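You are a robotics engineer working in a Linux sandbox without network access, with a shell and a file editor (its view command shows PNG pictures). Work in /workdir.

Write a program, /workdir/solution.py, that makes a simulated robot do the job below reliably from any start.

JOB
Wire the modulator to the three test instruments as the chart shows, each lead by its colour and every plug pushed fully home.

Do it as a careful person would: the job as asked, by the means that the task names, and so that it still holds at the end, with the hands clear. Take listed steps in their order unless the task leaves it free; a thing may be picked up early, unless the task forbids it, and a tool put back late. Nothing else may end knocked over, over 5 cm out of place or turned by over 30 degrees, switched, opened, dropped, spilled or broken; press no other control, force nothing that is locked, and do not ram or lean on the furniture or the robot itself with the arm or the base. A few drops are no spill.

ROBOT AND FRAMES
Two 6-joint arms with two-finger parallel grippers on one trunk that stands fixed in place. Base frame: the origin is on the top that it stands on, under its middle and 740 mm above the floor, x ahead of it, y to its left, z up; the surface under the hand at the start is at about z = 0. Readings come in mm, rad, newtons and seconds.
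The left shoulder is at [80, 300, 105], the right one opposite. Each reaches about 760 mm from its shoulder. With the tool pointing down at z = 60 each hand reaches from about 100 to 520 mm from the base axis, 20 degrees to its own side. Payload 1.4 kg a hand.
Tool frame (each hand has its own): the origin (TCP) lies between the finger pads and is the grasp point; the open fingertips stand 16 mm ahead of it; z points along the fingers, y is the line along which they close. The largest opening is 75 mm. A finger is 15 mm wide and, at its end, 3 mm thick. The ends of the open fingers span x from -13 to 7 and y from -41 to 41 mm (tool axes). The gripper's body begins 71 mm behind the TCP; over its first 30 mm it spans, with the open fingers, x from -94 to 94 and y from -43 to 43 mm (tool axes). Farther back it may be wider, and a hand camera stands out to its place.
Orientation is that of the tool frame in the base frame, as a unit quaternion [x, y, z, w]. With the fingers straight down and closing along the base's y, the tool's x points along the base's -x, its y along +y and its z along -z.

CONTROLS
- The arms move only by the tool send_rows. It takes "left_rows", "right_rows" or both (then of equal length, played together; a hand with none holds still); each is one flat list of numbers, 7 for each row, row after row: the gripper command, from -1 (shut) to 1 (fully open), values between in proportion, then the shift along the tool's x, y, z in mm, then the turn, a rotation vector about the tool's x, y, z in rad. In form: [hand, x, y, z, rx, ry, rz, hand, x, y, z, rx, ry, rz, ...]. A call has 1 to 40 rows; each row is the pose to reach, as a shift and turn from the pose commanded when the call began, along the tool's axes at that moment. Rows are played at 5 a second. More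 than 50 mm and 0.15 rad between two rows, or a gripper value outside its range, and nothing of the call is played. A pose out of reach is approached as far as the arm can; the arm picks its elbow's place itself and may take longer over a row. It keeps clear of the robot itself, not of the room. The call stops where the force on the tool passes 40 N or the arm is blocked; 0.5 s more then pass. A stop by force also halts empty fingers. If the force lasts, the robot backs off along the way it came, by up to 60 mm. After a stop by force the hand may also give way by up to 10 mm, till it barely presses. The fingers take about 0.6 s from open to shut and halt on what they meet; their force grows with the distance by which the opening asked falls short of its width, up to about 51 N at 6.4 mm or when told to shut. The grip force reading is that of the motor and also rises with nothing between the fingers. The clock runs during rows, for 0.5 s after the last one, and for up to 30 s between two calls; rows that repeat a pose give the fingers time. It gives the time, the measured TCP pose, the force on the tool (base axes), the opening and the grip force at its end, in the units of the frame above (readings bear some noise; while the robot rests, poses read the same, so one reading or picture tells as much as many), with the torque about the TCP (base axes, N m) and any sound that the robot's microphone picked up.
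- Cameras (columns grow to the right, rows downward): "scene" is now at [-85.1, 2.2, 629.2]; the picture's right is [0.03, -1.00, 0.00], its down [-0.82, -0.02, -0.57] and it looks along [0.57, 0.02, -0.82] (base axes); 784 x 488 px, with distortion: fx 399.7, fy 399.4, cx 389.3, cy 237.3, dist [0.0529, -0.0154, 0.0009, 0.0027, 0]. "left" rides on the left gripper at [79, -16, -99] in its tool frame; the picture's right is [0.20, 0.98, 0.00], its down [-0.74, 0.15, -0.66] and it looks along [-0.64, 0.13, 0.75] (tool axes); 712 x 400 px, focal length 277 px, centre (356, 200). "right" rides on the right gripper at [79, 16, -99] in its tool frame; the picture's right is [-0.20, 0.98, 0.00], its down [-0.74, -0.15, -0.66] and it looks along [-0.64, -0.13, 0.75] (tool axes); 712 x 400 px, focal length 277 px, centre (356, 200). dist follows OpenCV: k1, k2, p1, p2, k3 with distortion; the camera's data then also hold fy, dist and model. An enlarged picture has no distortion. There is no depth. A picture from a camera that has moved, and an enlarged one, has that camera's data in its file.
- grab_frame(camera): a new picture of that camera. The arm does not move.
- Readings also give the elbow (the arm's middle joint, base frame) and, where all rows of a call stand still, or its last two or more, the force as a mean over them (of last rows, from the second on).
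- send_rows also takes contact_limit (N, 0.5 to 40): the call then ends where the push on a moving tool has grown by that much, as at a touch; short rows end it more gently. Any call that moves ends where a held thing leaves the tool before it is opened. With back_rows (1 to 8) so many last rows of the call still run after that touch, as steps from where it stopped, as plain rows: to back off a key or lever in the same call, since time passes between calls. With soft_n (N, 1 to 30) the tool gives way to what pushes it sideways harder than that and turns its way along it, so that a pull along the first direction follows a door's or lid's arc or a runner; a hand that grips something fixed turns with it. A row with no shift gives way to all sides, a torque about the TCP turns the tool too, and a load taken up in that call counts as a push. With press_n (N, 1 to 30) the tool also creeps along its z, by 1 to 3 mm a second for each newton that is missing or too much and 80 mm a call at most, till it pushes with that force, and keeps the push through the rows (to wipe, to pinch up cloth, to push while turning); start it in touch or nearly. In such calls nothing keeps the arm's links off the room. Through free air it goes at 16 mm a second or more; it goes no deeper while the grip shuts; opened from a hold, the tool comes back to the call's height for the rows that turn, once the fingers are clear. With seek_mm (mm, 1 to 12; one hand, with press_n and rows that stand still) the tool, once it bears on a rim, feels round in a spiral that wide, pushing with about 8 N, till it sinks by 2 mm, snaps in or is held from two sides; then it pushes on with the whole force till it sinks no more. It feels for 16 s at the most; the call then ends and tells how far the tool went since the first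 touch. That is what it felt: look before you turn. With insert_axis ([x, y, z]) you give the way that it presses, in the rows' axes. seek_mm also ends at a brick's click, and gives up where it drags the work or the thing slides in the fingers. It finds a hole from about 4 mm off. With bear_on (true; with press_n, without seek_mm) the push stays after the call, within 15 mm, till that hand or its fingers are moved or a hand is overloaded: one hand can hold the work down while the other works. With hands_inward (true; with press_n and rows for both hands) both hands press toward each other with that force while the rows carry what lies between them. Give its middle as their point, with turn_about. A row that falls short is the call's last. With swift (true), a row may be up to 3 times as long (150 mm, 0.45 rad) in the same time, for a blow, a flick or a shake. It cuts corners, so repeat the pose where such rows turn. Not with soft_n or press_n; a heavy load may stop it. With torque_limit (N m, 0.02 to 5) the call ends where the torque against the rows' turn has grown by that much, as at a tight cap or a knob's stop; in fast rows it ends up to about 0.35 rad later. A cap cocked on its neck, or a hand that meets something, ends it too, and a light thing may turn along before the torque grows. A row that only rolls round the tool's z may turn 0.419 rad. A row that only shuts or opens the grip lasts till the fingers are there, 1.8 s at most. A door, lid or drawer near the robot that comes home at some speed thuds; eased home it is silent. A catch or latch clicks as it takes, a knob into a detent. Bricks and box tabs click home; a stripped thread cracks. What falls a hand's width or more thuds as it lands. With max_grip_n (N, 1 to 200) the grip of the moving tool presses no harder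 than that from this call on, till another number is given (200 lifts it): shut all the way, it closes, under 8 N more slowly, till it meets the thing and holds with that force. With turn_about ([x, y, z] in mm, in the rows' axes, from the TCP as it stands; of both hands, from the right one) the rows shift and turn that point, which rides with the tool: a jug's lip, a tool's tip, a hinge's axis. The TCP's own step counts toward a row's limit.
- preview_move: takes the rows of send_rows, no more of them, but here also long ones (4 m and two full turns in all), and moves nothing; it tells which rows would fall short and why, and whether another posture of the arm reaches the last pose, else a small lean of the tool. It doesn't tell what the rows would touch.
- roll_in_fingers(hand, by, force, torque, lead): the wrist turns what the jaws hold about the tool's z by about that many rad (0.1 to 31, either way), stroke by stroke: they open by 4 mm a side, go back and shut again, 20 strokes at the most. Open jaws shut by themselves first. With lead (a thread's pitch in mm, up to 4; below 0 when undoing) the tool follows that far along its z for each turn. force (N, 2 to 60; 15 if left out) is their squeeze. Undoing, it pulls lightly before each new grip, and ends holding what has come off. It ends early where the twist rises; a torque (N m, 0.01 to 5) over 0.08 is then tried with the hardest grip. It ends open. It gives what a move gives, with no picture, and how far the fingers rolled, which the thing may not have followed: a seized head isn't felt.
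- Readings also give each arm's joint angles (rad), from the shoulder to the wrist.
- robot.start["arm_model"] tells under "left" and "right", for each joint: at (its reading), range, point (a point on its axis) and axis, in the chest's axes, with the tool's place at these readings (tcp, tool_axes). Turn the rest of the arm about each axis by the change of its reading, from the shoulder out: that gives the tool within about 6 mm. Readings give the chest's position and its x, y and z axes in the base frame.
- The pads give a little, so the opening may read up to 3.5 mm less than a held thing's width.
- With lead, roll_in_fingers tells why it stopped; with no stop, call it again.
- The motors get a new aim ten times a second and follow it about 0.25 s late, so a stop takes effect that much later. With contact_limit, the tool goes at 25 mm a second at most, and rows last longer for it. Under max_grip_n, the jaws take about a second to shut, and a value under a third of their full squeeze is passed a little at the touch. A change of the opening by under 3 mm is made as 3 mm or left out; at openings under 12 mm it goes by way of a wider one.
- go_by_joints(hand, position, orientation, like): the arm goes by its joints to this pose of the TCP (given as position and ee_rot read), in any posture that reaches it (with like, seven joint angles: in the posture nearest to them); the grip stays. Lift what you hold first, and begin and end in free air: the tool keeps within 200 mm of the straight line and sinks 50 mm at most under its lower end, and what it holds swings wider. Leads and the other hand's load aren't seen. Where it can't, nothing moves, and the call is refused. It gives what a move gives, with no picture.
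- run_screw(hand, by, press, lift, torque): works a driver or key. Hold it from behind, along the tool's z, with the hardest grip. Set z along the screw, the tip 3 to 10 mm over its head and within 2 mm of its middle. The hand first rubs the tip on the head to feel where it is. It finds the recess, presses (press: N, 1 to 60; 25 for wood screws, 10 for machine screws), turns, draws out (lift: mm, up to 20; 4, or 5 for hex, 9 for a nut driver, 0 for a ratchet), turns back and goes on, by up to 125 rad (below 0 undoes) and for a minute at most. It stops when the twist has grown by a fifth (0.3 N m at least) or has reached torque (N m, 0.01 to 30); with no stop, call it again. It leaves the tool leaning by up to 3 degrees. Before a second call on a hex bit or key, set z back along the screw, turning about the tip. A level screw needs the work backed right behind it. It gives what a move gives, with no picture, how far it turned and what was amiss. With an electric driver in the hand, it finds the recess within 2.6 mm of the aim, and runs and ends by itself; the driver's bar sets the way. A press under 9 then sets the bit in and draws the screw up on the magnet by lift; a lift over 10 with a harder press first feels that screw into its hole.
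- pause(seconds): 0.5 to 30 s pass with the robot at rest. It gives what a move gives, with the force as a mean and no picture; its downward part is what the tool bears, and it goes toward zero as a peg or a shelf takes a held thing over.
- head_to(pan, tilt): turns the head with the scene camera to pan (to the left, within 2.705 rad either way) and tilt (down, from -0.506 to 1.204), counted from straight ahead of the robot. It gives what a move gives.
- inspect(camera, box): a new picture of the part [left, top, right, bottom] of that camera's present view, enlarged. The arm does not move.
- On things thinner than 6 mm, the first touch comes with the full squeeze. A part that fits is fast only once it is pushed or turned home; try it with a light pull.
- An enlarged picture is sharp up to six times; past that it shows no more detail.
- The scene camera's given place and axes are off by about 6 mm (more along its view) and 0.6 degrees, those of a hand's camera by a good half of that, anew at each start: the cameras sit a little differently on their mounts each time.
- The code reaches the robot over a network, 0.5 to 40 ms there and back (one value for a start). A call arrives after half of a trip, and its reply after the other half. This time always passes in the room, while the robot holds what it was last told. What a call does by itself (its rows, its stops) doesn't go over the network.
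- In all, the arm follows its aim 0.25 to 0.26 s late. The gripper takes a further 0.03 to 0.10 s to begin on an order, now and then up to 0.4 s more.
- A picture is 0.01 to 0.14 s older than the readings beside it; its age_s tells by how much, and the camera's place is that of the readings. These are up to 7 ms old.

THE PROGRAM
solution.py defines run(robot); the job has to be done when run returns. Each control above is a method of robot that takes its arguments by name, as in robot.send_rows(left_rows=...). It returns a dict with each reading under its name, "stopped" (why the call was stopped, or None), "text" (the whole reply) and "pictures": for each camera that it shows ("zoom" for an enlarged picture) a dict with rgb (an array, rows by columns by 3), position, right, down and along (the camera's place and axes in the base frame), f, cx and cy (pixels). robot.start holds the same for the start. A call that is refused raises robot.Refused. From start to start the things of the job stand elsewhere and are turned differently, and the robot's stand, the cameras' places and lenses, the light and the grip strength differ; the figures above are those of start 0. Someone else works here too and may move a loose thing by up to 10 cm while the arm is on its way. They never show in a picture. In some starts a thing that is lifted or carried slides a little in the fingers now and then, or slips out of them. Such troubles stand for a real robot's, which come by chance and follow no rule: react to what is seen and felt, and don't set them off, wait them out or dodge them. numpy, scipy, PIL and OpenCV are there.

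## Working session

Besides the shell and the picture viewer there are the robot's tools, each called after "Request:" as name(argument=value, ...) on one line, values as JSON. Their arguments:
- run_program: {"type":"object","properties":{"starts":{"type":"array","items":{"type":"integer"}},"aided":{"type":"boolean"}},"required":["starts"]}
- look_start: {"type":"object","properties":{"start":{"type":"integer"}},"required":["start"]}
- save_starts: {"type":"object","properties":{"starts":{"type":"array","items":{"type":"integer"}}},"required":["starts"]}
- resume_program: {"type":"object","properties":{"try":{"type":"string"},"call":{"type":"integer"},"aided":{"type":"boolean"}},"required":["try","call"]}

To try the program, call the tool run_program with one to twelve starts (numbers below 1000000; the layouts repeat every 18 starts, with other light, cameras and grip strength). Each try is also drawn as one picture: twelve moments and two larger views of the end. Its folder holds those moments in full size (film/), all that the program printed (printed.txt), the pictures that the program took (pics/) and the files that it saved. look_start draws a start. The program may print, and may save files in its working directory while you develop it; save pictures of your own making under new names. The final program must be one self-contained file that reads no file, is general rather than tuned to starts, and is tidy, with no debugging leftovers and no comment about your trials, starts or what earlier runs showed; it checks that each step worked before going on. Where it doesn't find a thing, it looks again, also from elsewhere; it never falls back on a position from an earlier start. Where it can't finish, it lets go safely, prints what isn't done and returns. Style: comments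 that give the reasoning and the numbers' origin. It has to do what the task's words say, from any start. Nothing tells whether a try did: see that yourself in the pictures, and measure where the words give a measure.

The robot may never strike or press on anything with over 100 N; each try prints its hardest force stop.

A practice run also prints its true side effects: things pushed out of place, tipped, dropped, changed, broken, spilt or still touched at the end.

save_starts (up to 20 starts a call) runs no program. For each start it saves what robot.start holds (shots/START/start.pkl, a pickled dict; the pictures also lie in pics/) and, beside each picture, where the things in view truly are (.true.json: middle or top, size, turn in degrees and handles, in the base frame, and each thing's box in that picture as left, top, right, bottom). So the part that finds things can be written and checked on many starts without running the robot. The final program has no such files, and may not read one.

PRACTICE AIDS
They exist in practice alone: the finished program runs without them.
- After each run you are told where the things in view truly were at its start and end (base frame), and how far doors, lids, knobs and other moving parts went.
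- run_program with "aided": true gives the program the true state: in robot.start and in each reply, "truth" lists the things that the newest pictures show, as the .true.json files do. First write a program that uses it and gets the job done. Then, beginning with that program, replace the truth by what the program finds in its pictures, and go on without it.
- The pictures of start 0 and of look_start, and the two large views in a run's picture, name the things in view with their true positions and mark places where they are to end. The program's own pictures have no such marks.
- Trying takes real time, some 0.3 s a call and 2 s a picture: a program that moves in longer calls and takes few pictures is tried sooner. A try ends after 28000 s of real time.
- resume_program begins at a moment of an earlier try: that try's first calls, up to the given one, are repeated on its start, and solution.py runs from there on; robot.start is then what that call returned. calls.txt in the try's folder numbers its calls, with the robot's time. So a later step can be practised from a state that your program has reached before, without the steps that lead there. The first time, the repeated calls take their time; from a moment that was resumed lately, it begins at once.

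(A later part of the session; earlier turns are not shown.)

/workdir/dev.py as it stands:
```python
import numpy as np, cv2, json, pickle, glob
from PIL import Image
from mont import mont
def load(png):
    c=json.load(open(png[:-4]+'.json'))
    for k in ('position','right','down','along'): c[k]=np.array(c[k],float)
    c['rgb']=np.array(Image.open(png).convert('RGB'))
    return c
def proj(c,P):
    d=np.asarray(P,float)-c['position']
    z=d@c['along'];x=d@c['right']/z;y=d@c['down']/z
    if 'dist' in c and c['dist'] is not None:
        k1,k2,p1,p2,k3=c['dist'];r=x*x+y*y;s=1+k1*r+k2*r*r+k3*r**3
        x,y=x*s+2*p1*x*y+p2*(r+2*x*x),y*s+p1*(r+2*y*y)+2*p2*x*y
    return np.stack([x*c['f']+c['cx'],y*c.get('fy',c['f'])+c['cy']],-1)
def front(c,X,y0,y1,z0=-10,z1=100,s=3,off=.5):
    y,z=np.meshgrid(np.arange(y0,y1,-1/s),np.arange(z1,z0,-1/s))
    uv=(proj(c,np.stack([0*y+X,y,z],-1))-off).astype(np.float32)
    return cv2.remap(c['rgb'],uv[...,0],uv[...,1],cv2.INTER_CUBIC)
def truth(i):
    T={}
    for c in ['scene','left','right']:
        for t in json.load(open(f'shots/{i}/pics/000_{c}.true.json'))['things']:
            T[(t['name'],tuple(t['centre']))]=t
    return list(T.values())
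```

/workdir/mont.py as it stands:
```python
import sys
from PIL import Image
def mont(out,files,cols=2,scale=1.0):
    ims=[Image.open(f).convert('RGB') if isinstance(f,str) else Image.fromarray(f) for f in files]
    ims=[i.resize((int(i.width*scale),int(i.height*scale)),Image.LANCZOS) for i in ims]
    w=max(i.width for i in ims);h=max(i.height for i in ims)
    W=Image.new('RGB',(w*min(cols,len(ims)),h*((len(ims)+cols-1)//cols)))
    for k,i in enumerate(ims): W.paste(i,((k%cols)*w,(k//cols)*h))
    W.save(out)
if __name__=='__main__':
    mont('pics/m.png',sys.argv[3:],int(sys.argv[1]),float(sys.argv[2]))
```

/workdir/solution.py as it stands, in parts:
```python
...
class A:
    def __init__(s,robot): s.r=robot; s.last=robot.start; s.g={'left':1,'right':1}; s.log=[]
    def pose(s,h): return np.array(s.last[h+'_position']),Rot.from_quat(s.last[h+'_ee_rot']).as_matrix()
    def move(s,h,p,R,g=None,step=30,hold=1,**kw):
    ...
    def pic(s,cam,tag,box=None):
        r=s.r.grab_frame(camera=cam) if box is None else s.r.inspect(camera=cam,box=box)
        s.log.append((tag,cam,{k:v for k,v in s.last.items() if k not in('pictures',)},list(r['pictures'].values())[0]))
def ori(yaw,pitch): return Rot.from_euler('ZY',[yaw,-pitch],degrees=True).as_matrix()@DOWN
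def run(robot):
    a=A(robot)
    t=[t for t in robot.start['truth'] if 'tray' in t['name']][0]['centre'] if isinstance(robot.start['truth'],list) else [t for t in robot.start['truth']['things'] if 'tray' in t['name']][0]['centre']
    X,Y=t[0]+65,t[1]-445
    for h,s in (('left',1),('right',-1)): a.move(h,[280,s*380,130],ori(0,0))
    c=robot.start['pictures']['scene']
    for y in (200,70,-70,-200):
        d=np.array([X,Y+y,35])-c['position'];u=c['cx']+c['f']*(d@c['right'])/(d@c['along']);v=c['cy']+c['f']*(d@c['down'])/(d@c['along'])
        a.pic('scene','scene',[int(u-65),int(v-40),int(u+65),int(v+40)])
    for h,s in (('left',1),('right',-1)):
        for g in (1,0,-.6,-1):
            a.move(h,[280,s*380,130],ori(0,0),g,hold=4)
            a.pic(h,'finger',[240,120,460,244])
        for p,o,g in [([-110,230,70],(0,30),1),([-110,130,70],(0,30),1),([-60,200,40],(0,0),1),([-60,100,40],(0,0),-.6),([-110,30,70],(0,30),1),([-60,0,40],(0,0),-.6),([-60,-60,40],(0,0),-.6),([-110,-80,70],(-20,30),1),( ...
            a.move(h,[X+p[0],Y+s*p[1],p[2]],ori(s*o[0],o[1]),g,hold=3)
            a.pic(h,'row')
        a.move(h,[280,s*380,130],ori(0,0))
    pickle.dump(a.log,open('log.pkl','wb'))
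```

```bash
cd /workdir; grep -n "400\. \|350\. " runs/005_start0/printed.txt | cut -c1-110 | head -8; ls runs/005_start0/film; python3 -c "
from dev import *
L=pickle.load(open('runs/005_start0/log.pkl','rb'))
print([(i,l[0],l[1]) for i,l in enumerate(L)])
mont('pics/m.png',[L[i][3]['rgb'] for i in (11,14,24,25,27,28)],2)
"
```

```text
7:left [350. 250.  70.] err [-2.4 -1.7 -1.1] [-0.13  0.93 -0.39] F [1.9, -0.3, 0.7] None
8:left [350. 150.  70.] err [ 2.7 -0.2  1. ] [-0.17 -0.6   0.19] F [-2.5, 2.1, -2.1] None
9:left [400. 220.  40.] err [-3.5 -0.7  4.3] [0.23 0.46 0.69] F [-5.3, -1.7, 6.4] None
10:left [400. 120.  40.] err [-13.4  23.6   1.5] [5.51 2.64 1.72] F [-7.6, 12.7, 5.1] None
11:left [350.  50.  70.] err [  9.1 -15.9  -0.2] [-5.52 -2.44 -2.43] F [1.3, -2.8, 0.2] None
12:left [400.  20.  40.] err [ 1.5 -0.5  2. ] [-0.11 -0.8   0.69] F [-4.5, 4.7, -0.4] None
13:left [400. -40.  40.] err [ 7.3 41.8  4. ] [ 4.24 -2.18  1.03] F [3.4, -0.6, 1.9] stopped in row 3 (left ha
14:left [350. -60.  70.] err [-4.1 -3.6  0.4] [-0.63  1.19 -0.01] F [2.3, -4.2, -0.2] None
00_0s.png
01_5s.png
02_12s.png
03_18s.png
04_23s.png
05_30s.png
06_30s.png
07_37s.png
08_43s.png
09_48s.png
10_55s.png
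11_59s.png
[(0, 'scene', 'scene'), (1, 'scene', 'scene'), (2, 'scene', 'scene'), (3, 'scene', 'scene'), (4, 'finger', 'left'), (5, 'finger', 'left'), (6, 'finger', 'left'), (7, 'finger', 'left'), (8, 'row', 'left'), (9, 'row', 'left'), (10, 'row', 'left'), (11, 'row', 'left'), (12, 'row', 'left'), (13, 'row', 'left'), (14, 'row', 'left'), (15, 'row', 'left'), (16, 'row', 'left'), (17, 'row', 'left'), (18, 'finger', 'right'), (19, 'finger', 'right'), (20, 'finger', 'right'), (21, 'finger', 'right'), (22, 'row', 'right'), (23, 'row', 'right'), (24, 'row', 'right'), (25, 'row', 'right'), (26, 'row', 'right'), (27, 'row', 'right'), (28, 'row', 'right'), (29, 'row', 'right'), (30, 'row', 'right'), (31, 'row', 'right')]
```

View /workdir/pics/m.png

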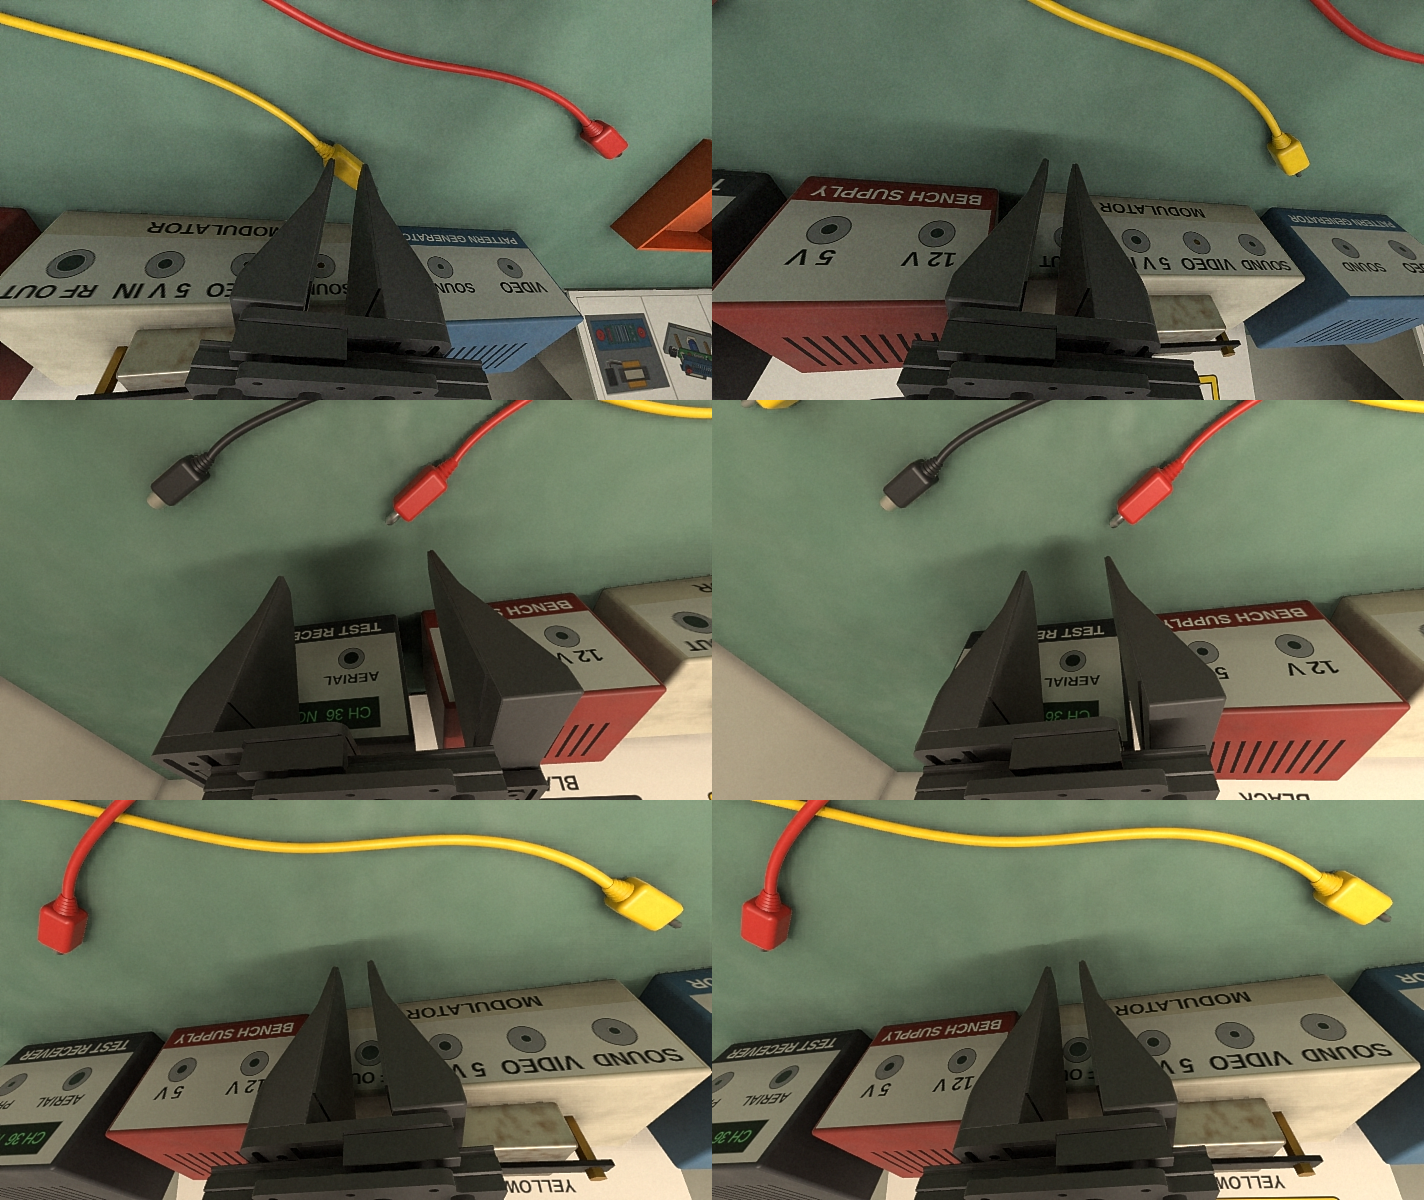

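View /workdir/runs/005_start0/film.png

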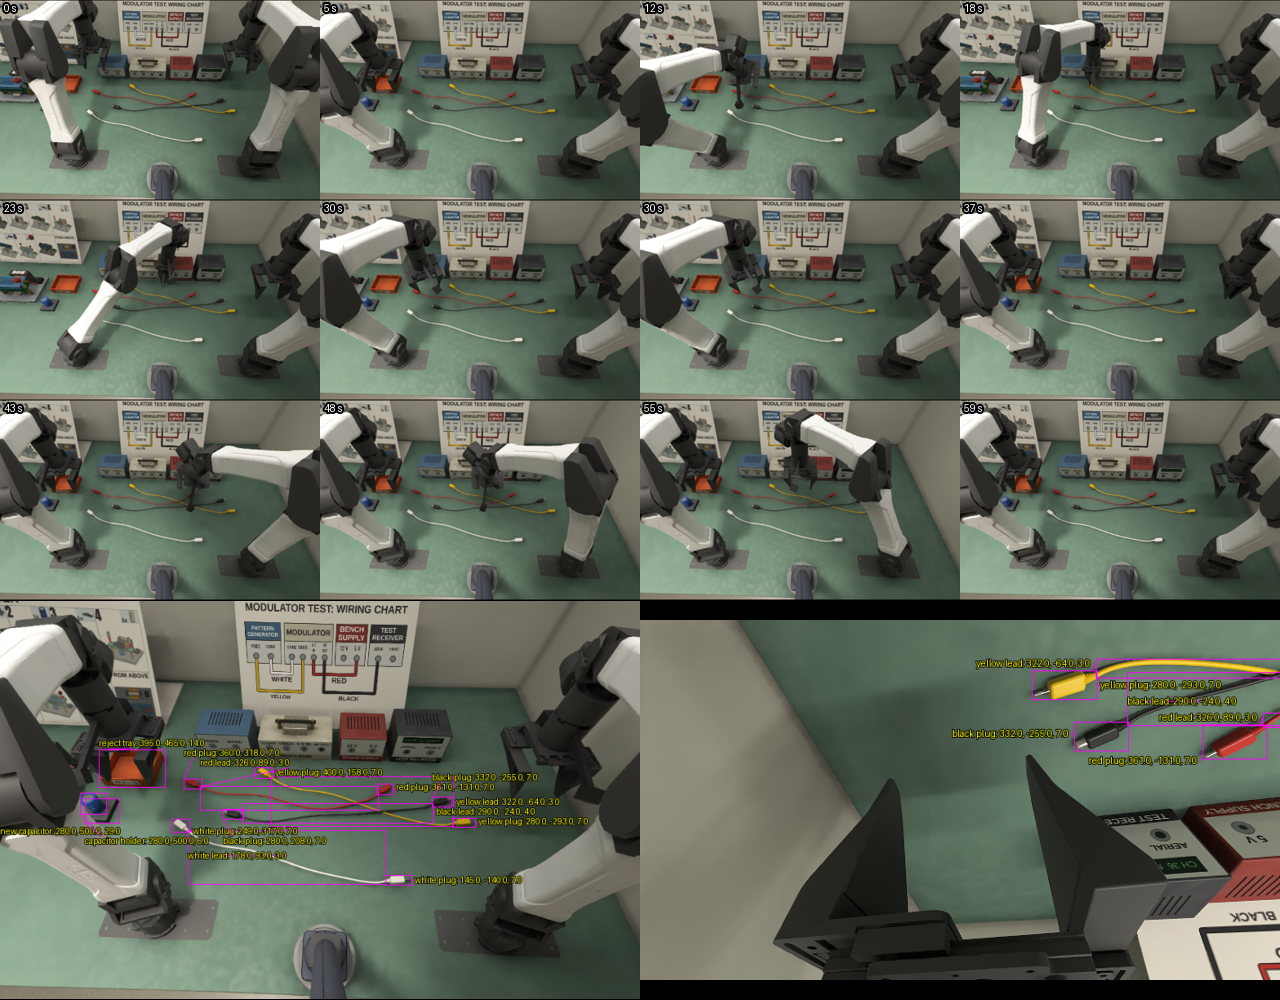

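```bash
cd /workdir; python3 - <<'E'
import re
s=open('solution.py').read()
s=s[:s.index('def run')]+'''def run(robot):
    a=A(robot)
    a.move('left',[300,120,130],ori(0,0),-.6)
    R=Rot.from_euler('Z',90,degrees=True).as_matrix()@ori(0,50)
    a.move('right',[300,-130,230],R,1,hold=3)
    a.pic('right','side')
    a.pic('scene','x',[200,40,420,260])
    a.move('left',[300,120,130],ori(-60,0),1)
    a.pic('right','side')
    a.pic('scene','x',[200,40,420,260])
    pickle.dump(a.log,open('log.pkl','wb'))
'''
open('solution.py','w').write(s)
E
```

```text
(no output)
```

Request:
run_program(starts=[0])

```text
start 0: the program ran to its end; ended at 8 s after 7 calls; force stops 0; side effects: none; picture: runs/006_start0/film.png
truly, at the start (base frame, mm): yellow lead middle [322.0, -64.0, 3.0]; yellow plug middle [400.0, 158.0, 7.0], turned -34.0 degrees; yellow plug middle [280.0, -293.0, 7.0], turned -172.0 degrees; white lead middle [178.0, 93.0, 3.0]; white plug middle [249.0, 317.0, 7.0], turned -33.0 degrees; white plug middle [145.0, -140.0, 7.0], turned -173.0 degrees; red lead middle [326.0, 89.0, 3.0]; red plug middle [360.0, 318.0, 7.0], turned -22.0 degrees; red plug middle [361.0, -131.0, 7.0], turned -143.0 degrees; black lead middle [290.0, -24.0, 4.0]; black plug middle [280.0, 208.0, 7.0], turned -14.0 degrees; black plug middle [332.0, -255.0, 7.0], turned -159.0 degrees; reject tray middle [395.0, 465.0, 14.0], turned -90.0 degrees; capacitor holder middle [280.0, 500.0, 6.0], turned -90.0 degrees; red thumb nut middle [328.0, 592.0, 110.0], turned -90.0 degrees; spacer sleeve middle [328.0, 592.0, 85.0], turned -90.0 degrees
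truly, at the end (base frame, mm): yellow lead middle [322.0, -64.0, 3.0]; yellow plug middle [400.0, 158.0, 7.0], turned -34.0 degrees; yellow plug middle [280.0, -293.0, 7.0], turned -172.0 degrees; white lead middle [178.0, 93.0, 3.0]; white plug middle [249.0, 317.0, 7.0], turned -33.0 degrees; white plug middle [145.0, -140.0, 7.0], turned -173.0 degrees; red lead middle [326.0, 89.0, 3.0]; red plug middle [360.0, 318.0, 7.0], turned -22.0 degrees; red plug middle [361.0, -131.0, 7.0], turned -143.0 degrees; black lead middle [290.0, -24.0, 4.0]; black plug middle [280.0, 208.0, 7.0], turned -14.0 degrees; black plug middle [332.0, -255.0, 7.0], turned -159.0 degrees; wiring chart middle [649.0, 20.0, 133.0], turned -90.0 degrees; reject tray middle [395.0, 465.0, 14.0], turned -90.0 degrees; new capacitor middle [280.0, 500.0, 29.0], turned -90.0 degrees; capacitor holder middle [280.0, 500.0, 6.0], turned -90.0 degrees
left [300 120 130] err [1.2 0.5 0.8] [-0.34  0.23 -0.46] F [-0.1, 0.7, 0.5] None
right [ 300 -130  230] err [ 1.1 -1.7 -0.3] [-0.5   0.14 -0.29] F [-0.2, 0.0, 0.3] None
left [300 120 130] err [-0.9 -0.3 -1.6] [0.37 0.18 0.67] F [3.2, -1.6, 1.3] None
```

```bash
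cd /workdir; python3 -c "
from dev import *
L=pickle.load(open('runs/006_start0/log.pkl','rb'))
mont('pics/m.png',[l[3]['rgb'][::-1,::-1] if l[1]!='scene' else l[3]['rgb'] for l in L],2)
"
```

```text
(no output)
```

View /workdir/pics/m.png

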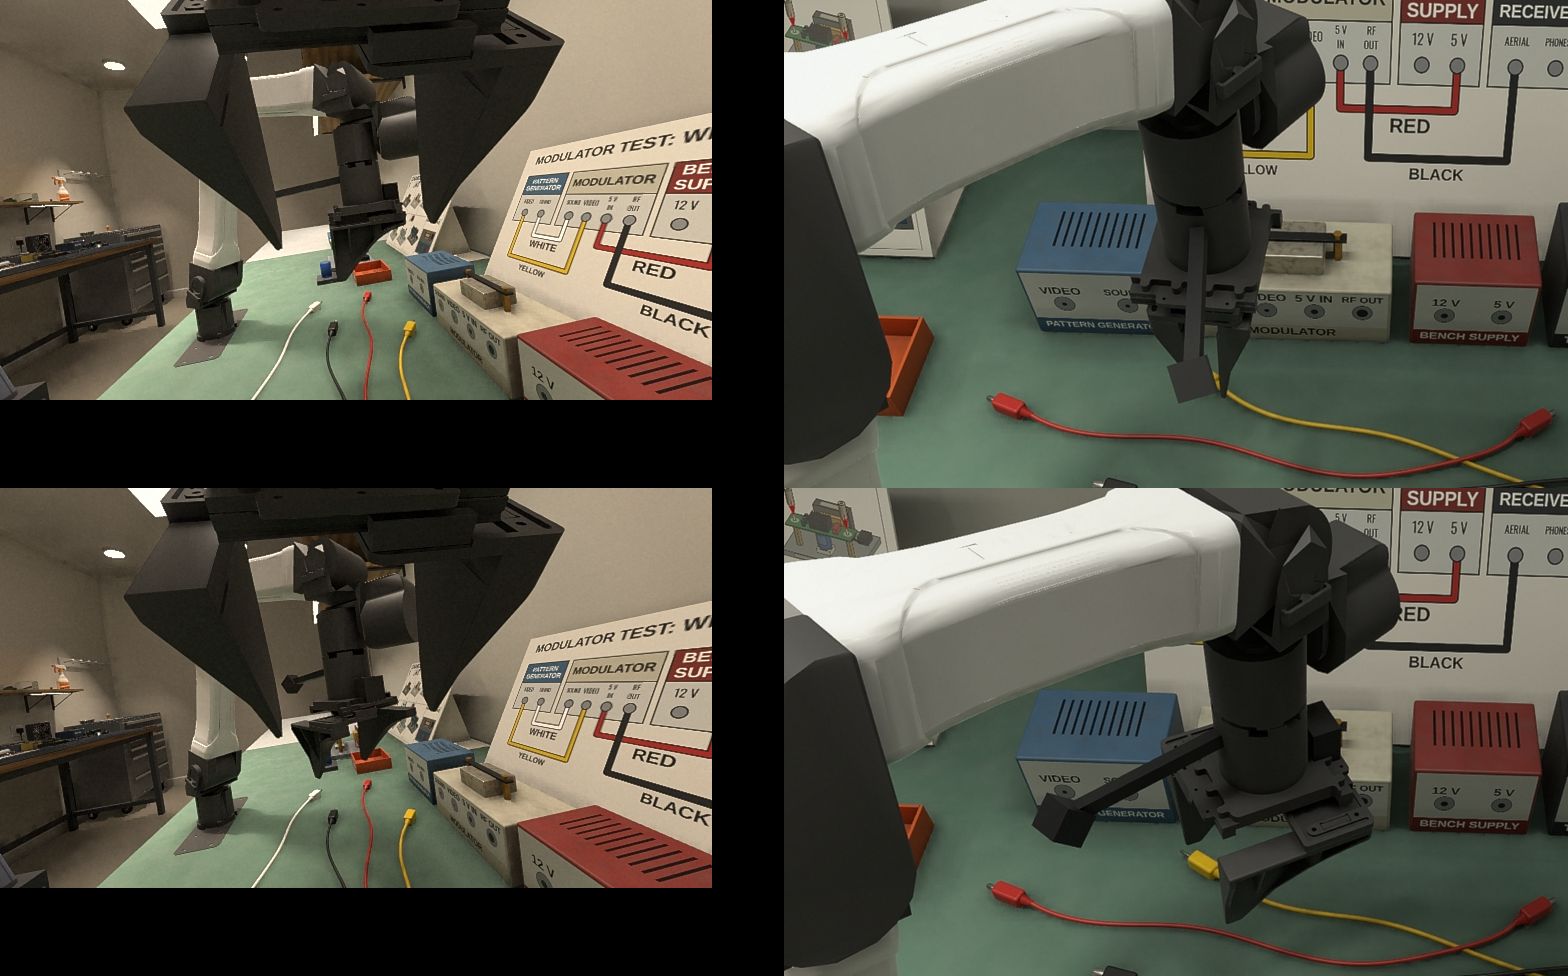

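```bash
cd /workdir; python3 -c "
from dev import *
L=pickle.load(open('runs/005_start0/log.pkl','rb'))
ims=[]
for k,y in enumerate((220,90,-50,-180)):
    c=L[k][3]
    im=front(c,465,y+95,y-95,z0=-15,z1=105,s=4)
    for yy in range(y-90,y+95,10):
        u=int((y+95-yy)*4); im[-8:,u]=(255,255,0)
        if yy%20==0: cv2.putText(im,str(yy),(u-14,im.shape[0]-12),0,.35,(255,255,0))
    for zz in range(-10,105,10):
        v=int((105-zz)*4); im[v,:8]=(255,255,0); cv2.putText(im,str(zz),(10,v+4),0,.35,(255,255,0))
    ims.append(im)
mont('pics/m.png',ims,2)
"
```

```text
(no output)
```

View /workdir/pics/m.png

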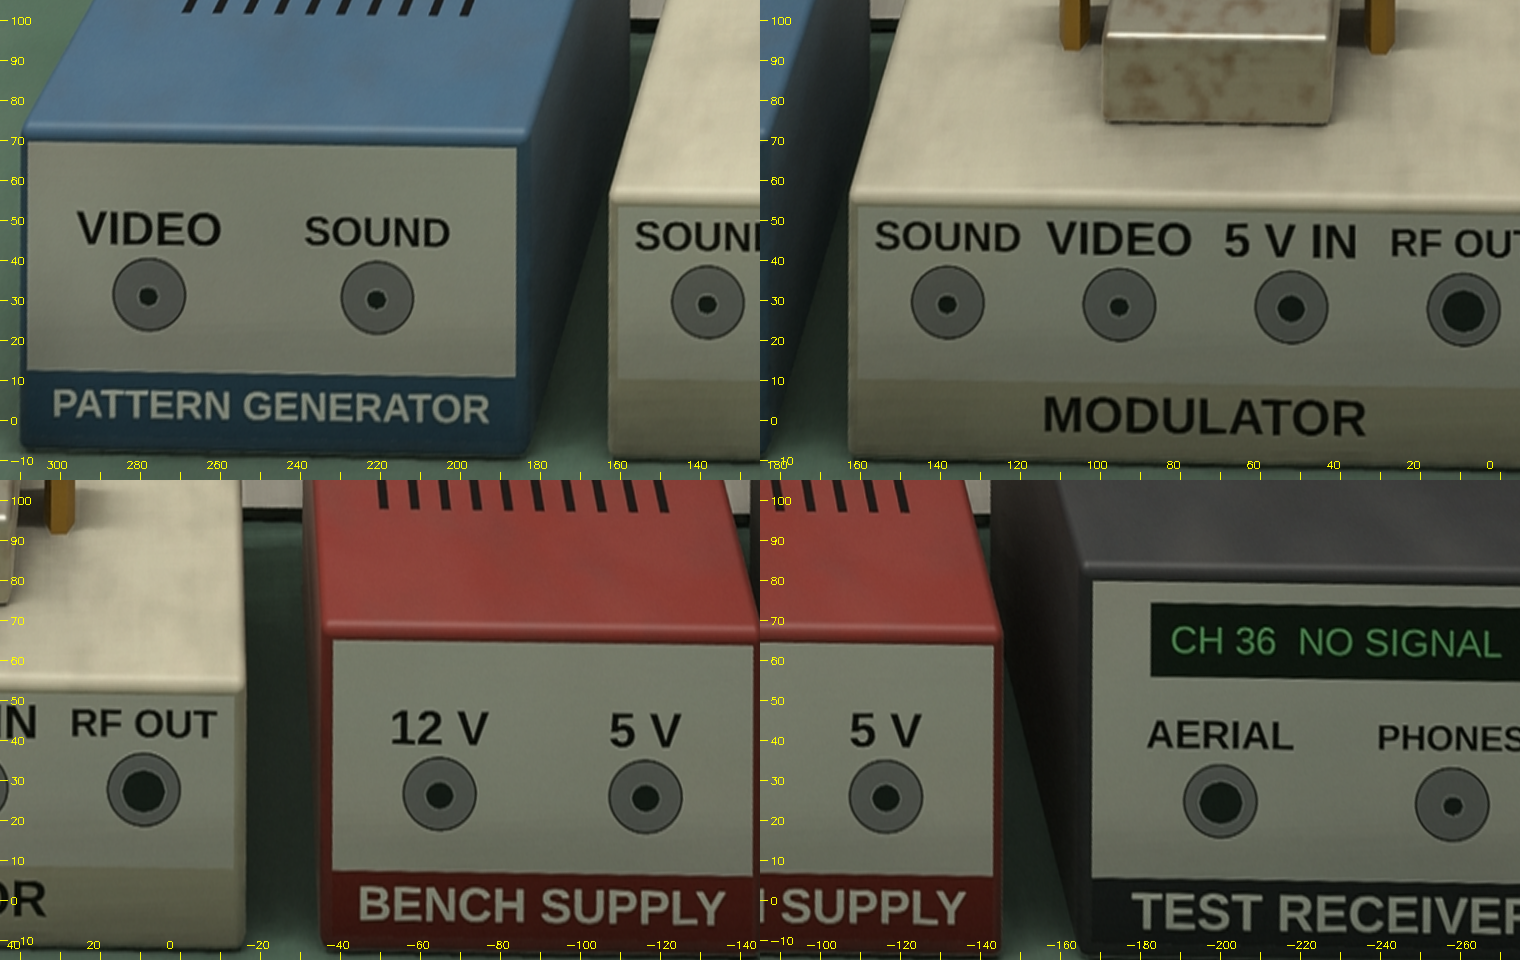

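```bash
cd /workdir; cat > ba.py <<'E'
from dev import *
from scipy.spatial.transform import Rotation as Rot
from scipy.optimize import least_squares
from scipy.ndimage import map_coordinates, gaussian_filter1d
G0=dict(sy=np.array([261.2,205.5,125,83,41.1,-0.8,-73,-123.2,-204.8,-261.2]),sz=np.array([38.]),rr=np.array([9.]),
  rect=np.array([[291.5,172,19.5,75.5],[-47,-149.6,19.5,75.5],[-173.5,-293,19.5,92.5],[-188,-279,69,87]]),mod=np.array([19.5]),dx=np.zeros(4))
BOX=[0,0,1,1,1,1,2,2,3,3]
def model(G):
    P=[];N=[];I=[]
    for k,y in enumerate(G['sy']):
        for a in np.linspace(0,2*np.pi,24,endpoint=False):
            n=np.array([0,np.cos(a),np.sin(a)]);P.append(np.array([G['dx'][BOX[k]],y,G['sz'][0]])+G['rr'][0]*n);N.append(n);I.append(k)
    for k,(l,r,b,t) in enumerate(G['rect']):
        s=-1 if k==3 else 1; x=G['dx'][[0,2,3,3][k]]
        for u in np.linspace(.04,.96,24):
            P.append([x,l+(r-l)*u,b]);N.append([0,0,s]);I.append(10+k*4)
            P.append([x,l+(r-l)*u,t]);N.append([0,0,-s]);I.append(11+k*4)
        for u in np.linspace(.1,.9,12 if k<3 else 4):
            P.append([x,l,b+(t-b)*u]);N.append([0,-s,0]);I.append(12+k*4)
            P.append([x,r,b+(t-b)*u]);N.append([0,s,0]);I.append(13+k*4)
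    for y in np.linspace(142,-18,24): P.append([G['dx'][1],y,G['mod'][0]]);N.append([0,0,1]);I.append(30)
    return np.array(P,float),np.array(N,float),np.array(I)
def P2(c,R,t,P):
    q=(P-t)@R; return q[:,:2]/q[:,2:]*c['f']+[c['cx'],c['cy']]
def edges(c,R,t,P,N,rng):
    if 'g' not in c: c['g']=cv2.GaussianBlur(c['rgb'][...,1].astype(np.float32),(0,0),.6)
    u=P2(c,R,t,P);T=np.cross(N,[1,0,0]);d=P2(c,R,t,P+.1*T)-u;n=np.stack([-d[:,1],d[:,0]],1);n/=np.linalg.norm(n,axis=1)[:,None]
    n*=np.sign(((P2(c,R,t,P+.1*N)-u)*n).sum(1))[:,None]
    s=np.arange(-rng-1,rng+1.01,.25);S=u[:,None]+s[None,:,None]*n[:,None]-.5
    v=map_coordinates(c['g'],[S[...,1],S[...,0]],order=1,cval=np.nan)
    g=gaussian_filter1d(v,1.5,axis=1,order=1)*4/(np.mean(v,1)[:,None]+10)
    ok=np.isfinite(g).all(1)&(((P-t)@R)[:,2]>20);g=np.nan_to_num(g)
    k=np.argmax(g[:,4:-4],1)+4;i=np.arange(len(P));a,b,e=g[i,k-1],g[i,k],g[i,k+1]
    ok&=(b>.03)&(b>=a)&(b>=e)
    off=s[k]+.25*.5*(a-e)/np.minimum(a-2*b+e,-1e-9)
    return ok,u+n*off[:,None],n
def upd(R,t,x): return Rot.from_rotvec(x[:3]).as_matrix()@R,t+x[3:]
def fit(c,R,t,G,rngs=(8,6,4,3,2,1.5,1.5),prior=1):
    P,N,I=model(G);z=max(1,c['f']/600)
    for rng in rngs:
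        ok,m,n=edges(c,R,t,P,N,rng*z)
        if ok.sum()<10: return R,t,0,9
        f=lambda x: np.r_[((P2(c,*upd(R,t,x),P[ok])-m[ok])*n[ok]).sum(1)/z,x[:3]*30*prior,x[3:]*.1*prior]
        r=least_squares(f,np.zeros(6),loss='cauchy',f_scale=rng/4,x_scale=[.01]*3+[2]*3)
        R,t=upd(R,t,r.x)
    e=r.fun[:-6]
    return R,t,(abs(e)<.5).sum(),np.median(abs(e))
def search(c,R,t,G):
    P,N,I=model(G)
    g=cv2.GaussianBlur(np.log(c['rgb'][...,1].astype(np.float32)+10),(0,0),1.5*max(1,c['f']/600))
    gx=cv2.Sobel(g,cv2.CV_32F,1,0)/8;gy=cv2.Sobel(g,cv2.CV_32F,0,1)/8;m=np.hypot(gx,gy)+.02/max(1,c['f']/600);gx/=m;gy/=m
    out=[];big=c['f']>600
    for roll in ([0] if big else np.radians(np.arange(-6,7,2))):
      for dz in ([0] if big else (-10,0,10)):
        R1=R@Rot.from_rotvec([0,0,roll]).as_matrix();t1=t+dz*R[:,2]
        u=P2(c,R1,t1,P);n=P2(c,R1,t1,P+.1*N)-u;n/=np.linalg.norm(n,axis=1)[:,None]
        M=80 if big else 40;sc=np.zeros((2*M+1,2*M+1),np.float32);H,W=g.shape
        GX=np.pad(gx,2*M);GY=np.pad(gy,2*M)
        for (x,y),(a,b) in zip(u.astype(int),n):
            if -M<=x<W+M-1 and -M<=y<H+M-1: sc+=a*GX[y+M:y+3*M+1,x+M:x+3*M+1]+b*GY[y+M:y+3*M+1,x+M:x+3*M+1]
        y,x=np.unravel_index(sc.argmax(),sc.shape)
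        out.append((sc.max(),R1@Rot.from_rotvec([(y-M)/c['f'],-(x-M)/c['f'],0]).as_matrix(),t1))
    out.sort(key=lambda o:-o[0])
    return max((fit(c,o[1],o[2],G) for o in out[:4]),key=lambda o:o[2])
if __name__=='__main__':
    V=[]
    for s,org in ((0,(450,10,0)),(7,(400,-40,0)),(12,(350,-90,0))):
        for k,(tag,cam,rd,c) in enumerate(pickle.load(open(f'runs/005_start{s}/log.pkl','rb'))):
            if tag=='finger': continue
            R0=np.stack([c['right'],c['down'],c['along']],1);t0=c['position']-org
            R,t,n,e=search(c,R0,t0,G0)
            print(s,k,cam,n,round(e,2),np.round(np.degrees(Rot.from_matrix(R@R0.T).as_rotvec()),1),np.round(t-t0,1))
            c.pop('g')
            V.append(dict(s=s,k=k,cam=cam,rd=rd,c=c,R=R,t=t,n=n,R0=R0,t0=t0,org=org))
    pickle.dump(V,open('views.pkl','wb'))
E
time python3 ba.py | awk 'NR<=26'
```

```text
0 0 scene 168 0.11 [-0.5  0.   0.2] [-0.5  2.9 -4.5]
0 1 scene 147 0.04 [-0.3 -0.8  0.5] [ -8.2  -1.6 -13.3]
0 2 scene 194 0.09 [-0.4 -0.3  0.4] [-5.9 -0.2 -5.9]
0 3 scene 272 0.12 [-0.2  0.   0.7] [-5.8 -2.8  1.1]
0 8 left 186 0.27 [ 2.5 -1.2 -1.2] [-6.  -5.2 -7.1]
0 9 left 214 0.22 [ 2.5 -1.1 -1.6] [-4.  -1.5 -5.9]
0 10 left 117 0.27 [ 1.3 -1.1 -2.9] [-4.2 -4.1 -2.2]
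0 11 left 167 0.3 [ 2.2 -0.4 -1.8] [-2.1 -2.3  0.2]
0 12 left 299 0.26 [ 2.8 -1.1 -1.7] [-4.  -1.  -6.2]
0 13 left 237 0.25 [ 1.8 -1.1 -2.6] [-4.1 -3.4 -2.7]
0 14 left 255 0.26 [ 2.  -1.  -2.4] [-2.5 -1.8 -3. ]
0 15 left 249 0.27 [ 2.6 -2.8 -1.9] [ -3.4  -0.4 -10.3]
0 16 left 308 0.27 [ 1.7 -0.7 -2.5] [-2.6 -2.3 -1.4]
0 17 left 144 0.25 [ 2.4 -0.2 -1.7] [ -7.8 -11.   -4.5]
0 22 right 231 0.23 [-2.5 -0.7  0.2] [-5.6 -9.5 -3.7]
0 23 right 227 0.26 [-2.8 -1.5  0.4] [ -4.4 -10.   -7.3]
0 24 right 146 0.22 [-1.7 -0.2  2. ] [-3.8 -7.5  3.4]
0 25 right 139 0.27 [-1.8 -0.6  1.6] [-3.8 -9.2 -0.5]
0 26 right 313 0.23 [-2.9 -1.2  0.6] [ -2.4 -10.3  -6.5]
0 27 right 238 0.23 [-2.6 -1.1  1.3] [-2.7 -8.4 -5.5]
0 28 right 240 0.23 [-2.6 -1.2  1. ] [-1.1 -9.8 -5.8]
0 29 right 241 0.22 [-3.  -2.6  0.5] [ -2.9 -10.6 -12.4]
0 30 right 326 0.24 [-2.7 -0.9  1.1] [-1.4 -7.2 -5.1]
0 31 right 197 0.18 [-2.5 -0.2  0.8] [-4.5 -6.1 -3. ]
7 0 scene 165 0.11 [-0.3  0.1  0. ] [-4.6  1.4 -3.5]
7 1 scene 137 0.04 [-0.  -0.8  0.3] [-13.5  -4.1 -11.8]
real	0m41.344s
user	0m40.560s
sys	0m0.744s
```

```bash
cd /workdir; cat > ba2.py <<'E'
from ba import *
from scipy.sparse import lil_matrix
V=[v for v in pickle.load(open('views.pkl','rb')) if v['n']>130]
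G={k:v.copy() for k,v in G0.items()}
keys=list(G)
def pack(G): return np.concatenate([G[k].ravel() for k in keys])
def unpack(x):
    o={};i=0
    for k in keys: n=G0[k].size;o[k]=x[i:i+n].reshape(G0[k].shape);i+=n
    return o
for it in range(4):
    P,N,I=model(G);obs=[]
    for v in V:
        z=max(1,v['c']['f']/600)
        obs.append(edges(v['c'],v['R'],v['t'],P,N,(2 if it<2 else 1.2)*z))
    x0=pack(G);ng=len(x0)
    def f(x):
        g=unpack(x[:ng]);P,N,I=model(g);r=[]
        for j,(v,(ok,m,n)) in enumerate(zip(V,obs)):
            R,t=upd(v['R'],v['t'],x[ng+6*j:ng+6*j+6])
            r.append(((P2(v['c'],R,t,P[ok])-m[ok])*n[ok]).sum(1))
        r.append(np.array([g['sy'][2]-g['sy'][5]-126,g['sy'][2]-125,g['sz'][0]-38,g['dx'][1]])*300)
        return np.concatenate(r)
    M=sum(o[0].sum() for o in obs)+4;S=lil_matrix((M,ng+6*len(V)));S[:,:ng]=1;i=0
    for j,o in enumerate(obs): S[i:i+o[0].sum(),ng+6*j:ng+6*j+6]=1;i+=o[0].sum()
    from scipy.optimize._numdiff import approx_derivative
    x=np.r_[x0,np.zeros(6*len(V))]
    for k in range(5):
        r=f(x);J=approx_derivative(f,x,method='2-point',sparsity=S.tocsr(),abs_step=1e-5)
        w=1/(1+(r/.3)**2);w[-4:]=1
        H=(J.T@J.multiply(w[:,None])).toarray();x=x-np.linalg.solve(H+1e-6*np.eye(len(x)),J.T@(w*r))
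    G=unpack(x[:ng])
    for j,v in enumerate(V): v['R'],v['t']=upd(v['R'],v['t'],x[ng+6*j:ng+6*j+6])
    print(np.median(abs(r)))
np.set_printoptions(suppress=True,precision=2,linewidth=150)
print(G)
pickle.dump((G,V),open('ba.pkl','wb'))
for v in V:
    if v['cam']=='scene' or v['s']==7: continue
    h=v['cam'];p=np.array(v['rd'][h+'_position'])-v['org'];dR=v['R']@v['R0'].T
    pt=v['t']+dR@(p-v['t0'])
    print(v['s'],v['k'],h[0],np.degrees(Rot.from_matrix(dR).as_rotvec()).round(1),'tcp',pt.round(1),(pt-p).round(1))
E
time python3 ba2.py
```

```text
0.128953763104679
0.13154421182619477
0.12587820976698574
0.12595811951260663
{'sy': array([ 262.04,  206.02,  125.  ,   83.01,   41.01,   -1.  ,  -73.01, -123.04, -204.07, -260.08]), 'sz': array([38.]), 'rr': array([9.17]), 'rect': array([[ 292.  ,  171.98,   18.95,   74.94],
       [ -46.88, -149.13,   18.98,   75.06],
       [-172.93, -290.98,   18.94,   91.05],
       [-187.08, -277.09,   68.01,   85.99]]), 'mod': array([19.06]), 'dx': array([ 0.03, -0.  , -0.  ,  0.04])}
0 8 l [ 2.4 -0.6 -1.4] tcp [-106.9  233.5   65.8] [-4.5 -4.8 -3.1]
0 9 l [ 2.6 -0.2 -1.4] tcp [-100.1  136.7   69.6] [-2.8 -3.1 -1.4]
0 11 l [ 2.  -0.3 -2. ] tcp [-64.3 133.2  43.5] [-0.9 -0.4  2. ]
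0 12 l [ 2.8 -0.9 -1.5] tcp [-93.6  21.   66.2] [-2.7 -3.1 -3.6]
0 13 l [ 1.9 -0.8 -2.4] tcp [-49.9   5.2  41.2] [-1.4 -4.3 -0.8]
0 14 l [ 2.1 -0.7 -2.2] tcp [-42.3 -10.5  42.9] [ 0.4 -2.3 -1.1]
0 15 l [ 2.7 -1.6 -1.6] tcp [-104.9  -76.5   66.2] [-0.8 -2.9 -4.2]
0 16 l [ 1.9 -1.  -2.4] tcp [-137.8    7.4  118.3] [-0.8 -3.5 -1.5]
0 17 l [ 1.9  0.  -2.2] tcp [-149.6  201.3  118.5] [-6.1 -7.  -1. ]
0 22 r [-2.3  0.   0.7] tcp [-103.  -229.8   68.9] [ -1.9 -11.4  -1.9]
0 23 r [-2.6 -0.6  0.7] tcp [-100.4 -131.9   68.7] [ -1.4 -11.6  -2.3]
0 24 r [-1.6 -0.3  2. ] tcp [ -68.2 -189.    56.2] [-2.5 -7.3  2.9]
0 25 r [-1.8 -0.2  1.7] tcp [ -69.7 -192.6   55.6] [-1.2 -9.8  0.4]
0 26 r [-2.7 -0.9  0.8] tcp [-98.6 -33.4  60.7] [ -0.6 -11.9  -3.3]
0 27 r [-2.4 -0.9  1.5] tcp [-48.3  -0.7  38.8] [ -0.4 -11.4  -3. ]
0 28 r [-2.4 -0.9  1.2] tcp [-45.9   1.3  39.1] [  1.2 -13.   -3.2]
0 29 r [-2.8 -1.2  0.7] tcp [-104.8   76.2   58.6] [ -0.7 -12.6  -5.8]
0 30 r [-2.5 -1.2  1.3] tcp [-136.5   -2.9  117.5] [  0.5 -11.6  -4.1]
0 31 r [-2.1 -0.   1.2] tcp [-144.2 -200.   118.8] [ -1.4 -10.2  -1.4]
12 8 l [ 0.3  0.8 -1. ] tcp [-99.5 234.6  63.8] [ 2.7 -4.1 -6.3]
12 9 l [ 0.7  0.6 -0.7] tcp [-96.  137.2  61.8] [ 3.8 -1.9 -7.5]
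12 11 l [ 0.2  0.6 -0.1] tcp [-50.7 127.6  39.4] [ 4.4 -0.6 -5.3]
12 12 l [ 1.1  0.7 -0.9] tcp [-93.9  22.6  63. ] [ 3.9 -2.3 -8.8]
12 13 l [ 0.3  0.4 -0.7] tcp [-45.6   6.7  35.8] [ 3.3 -3.2 -7.1]
12 14 l [ 0.3  0.5 -0.3] tcp [-41.1 -12.   37.1] [ 6.5 -1.8 -7.8]
12 15 l [ 1.3  0.4 -0.9] tcp [-97.7 -75.1  56.7] [  6.6  -3.2 -10.8]
12 16 l [ 0.6  0.7 -0.6] tcp [-133.1    6.6  112.4] [ 3.4 -3.9 -8.7]
12 17 l [ 0.1  0.9 -0.5] tcp [-143.7  204.2  114.2] [-1.1 -4.5 -6. ]
12 22 r [ 2.   1.7 -0.1] tcp [-100.3 -235.7   74.5] [-6.  -4.  -3.5]
12 23 r [ 2.   1.9 -0.1] tcp [-100.2 -235.7   74.5] [-6.  -3.9 -3.3]
12 24 r [ 1.3  1.2 -1. ] tcp [ -69.2 -205.    57.9] [-4.4 -6.5  6.6]
12 25 r [ 1.2  1.7 -0.8] tcp [ -72.2 -188.9   59.8] [-4.5 -5.3  3.6]
12 26 r [-0.8  2.1  0.1] tcp [-104.7  -33.8   60.9] [ -5.1 -13.8  -6. ]
12 27 r [-0.2  2.2 -0.7] tcp [-54.1  -2.6  47.2] [ -3.9 -11.8   2.2]
12 28 r [-1.1  2.  -1.7] tcp [-56.8   5.6  53.1] [ -0.4 -16.7   3.1]
12 29 r [-0.5  1.9 -1.2] tcp [-59.  -19.6  55.4] [ -2.2 -12.2  -1.1]
12 30 r [-0.8  1.9 -0.9] tcp [-140.6    1.6  119.3] [ -2.3 -12.4  -0.1]
12 31 r [ 1.7  1.6 -0.6] tcp [-143.2 -193.3  118.4] [-3.2 -3.2  0.1]
real	0m9.345s
user	0m8.543s
sys	0m0.921s
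```

```bash
cd /workdir; python3 - <<'E'
s=open('solution.py').read()
s=s[:s.index('def run')]+'''def run(robot):
    a=A(robot)
    a.move('left',[300,120,150],ori(0,0),-.63)
    R=Rot.from_euler('Z',90,degrees=True).as_matrix()@ori(0,50)
    a.move('right',[300,-130,170],R,1,hold=3)
    a.pic('right','side',[240,110,470,240])
    a.move('left',[300,120,150],ori(-90,0),-.63)
    a.pic('right','side',[240,110,470,240])
    a.move('left',[300,120,150],ori(90,0),-.63)
    a.pic('right','side',[240,110,470,240])
    a.move('left',[300,120,150],ori(90,0),1,hold=4)
    a.pic('right','side',[240,110,470,240])
    pickle.dump(a.log,open('log.pkl','wb'))
'''
open('solution.py','w').write(s)
E
```

```text
(no output)
```

Request:
run_program(starts=[0])

```text
start 0: the program ran to its end; ended at 16 s after 9 calls; force stops 0; side effects: none; picture: runs/007_start0/film.png
truly, at the start (base frame, mm): yellow lead middle [322.0, -64.0, 3.0]; yellow plug middle [400.0, 158.0, 7.0], turned -34.0 degrees; yellow plug middle [280.0, -293.0, 7.0], turned -172.0 degrees; white lead middle [178.0, 93.0, 3.0]; white plug middle [249.0, 317.0, 7.0], turned -33.0 degrees; white plug middle [145.0, -140.0, 7.0], turned -173.0 degrees; red lead middle [326.0, 89.0, 3.0]; red plug middle [360.0, 318.0, 7.0], turned -22.0 degrees; red plug middle [361.0, -131.0, 7.0], turned -143.0 degrees; black lead middle [290.0, -24.0, 4.0]; black plug middle [280.0, 208.0, 7.0], turned -14.0 degrees; black plug middle [332.0, -255.0, 7.0], turned -159.0 degrees; reject tray middle [395.0, 465.0, 14.0], turned -90.0 degrees; capacitor holder middle [280.0, 500.0, 6.0], turned -90.0 degrees; red thumb nut middle [328.0, 592.0, 110.0], turned -90.0 degrees; spacer sleeve middle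 [328.0, 592.0, 85.0], turned -90.0 degrees
truly, at the end (base frame, mm): yellow lead middle [322.0, -64.0, 3.0]; yellow plug middle [400.0, 158.0, 7.0], turned -34.0 degrees; yellow plug middle [280.0, -293.0, 7.0], turned -172.0 degrees; white lead middle [178.0, 93.0, 3.0]; white plug middle [249.0, 317.0, 7.0], turned -33.0 degrees; white plug middle [145.0, -140.0, 7.0], turned -173.0 degrees; red lead middle [326.0, 89.0, 3.0]; red plug middle [360.0, 318.0, 7.0], turned -22.0 degrees; red plug middle [361.0, -131.0, 7.0], turned -143.0 degrees; black lead middle [290.0, -24.0, 4.0]; black plug middle [280.0, 208.0, 7.0], turned -14.0 degrees; black plug middle [332.0, -255.0, 7.0], turned -159.0 degrees; wiring chart middle [649.0, 20.0, 133.0], turned -90.0 degrees; reject tray middle [395.0, 465.0, 14.0], turned -90.0 degrees; new capacitor middle [280.0, 500.0, 29.0], turned -90.0 degrees; capacitor holder middle [280.0, 500.0, 6.0], turned -90.0 degrees
left [300 120 150] err [ 1.6 -0.4  0. ] [-0.46 -0.11 -0.46] F [-1.4, 1.6, -1.1] None
right [ 300 -130  170] err [ 0.4 -2.  -0.8] [-0.42 -0.   -0.18] F [-2.2, -0.1, -1.5] None
left [300 120 150] err [-2.2  0.9 -0.1] [0.41 0.24 0.81] F [2.3, -1.8, 0.7] None
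left [300 120 150] err [1.2 1.3 0.7] [ 0.16 -0.   -1.62] F [-2.0, 1.4, -0.9] None
left [300 120 150] err [2.  2.3 0. ] [-0.08 -0.08 -0.97] F [0.8, -1.0, 1.0] None
```

```bash
cd /workdir; python3 -c "
from dev import *
from scipy.spatial.transform import Rotation as Rot
L=pickle.load(open('runs/007_start0/log.pkl','rb'))
ims=[]
for k,(tag,cam,rd,c) in enumerate(L):
    p=np.array(rd['left_position']);R=Rot.from_quat(rd['left_ee_rot']).as_matrix()
    a,z=np.meshgrid(np.arange(-120,120,1/3),np.arange(-130,30,1/3))
    P=p+a[...,None]*R[:,0 if k==0 else 1]+z[...,None]*R[:,2]
    uv=(proj(c,P)-.5).astype(np.float32);im=cv2.remap(c['rgb'],uv[...,0],uv[...,1],cv2.INTER_CUBIC)
    im=(255*(im/255)**.6).astype(np.uint8)
    im[30::60,::4]=(255,255,0);im[::4,::60]=(255,255,0);im[390,:]=(255,0,0);im[:,360]=(255,0,0)
    ims.append(im)
mont('pics/m.png',ims,2)
"
```

```text
(no output)
```

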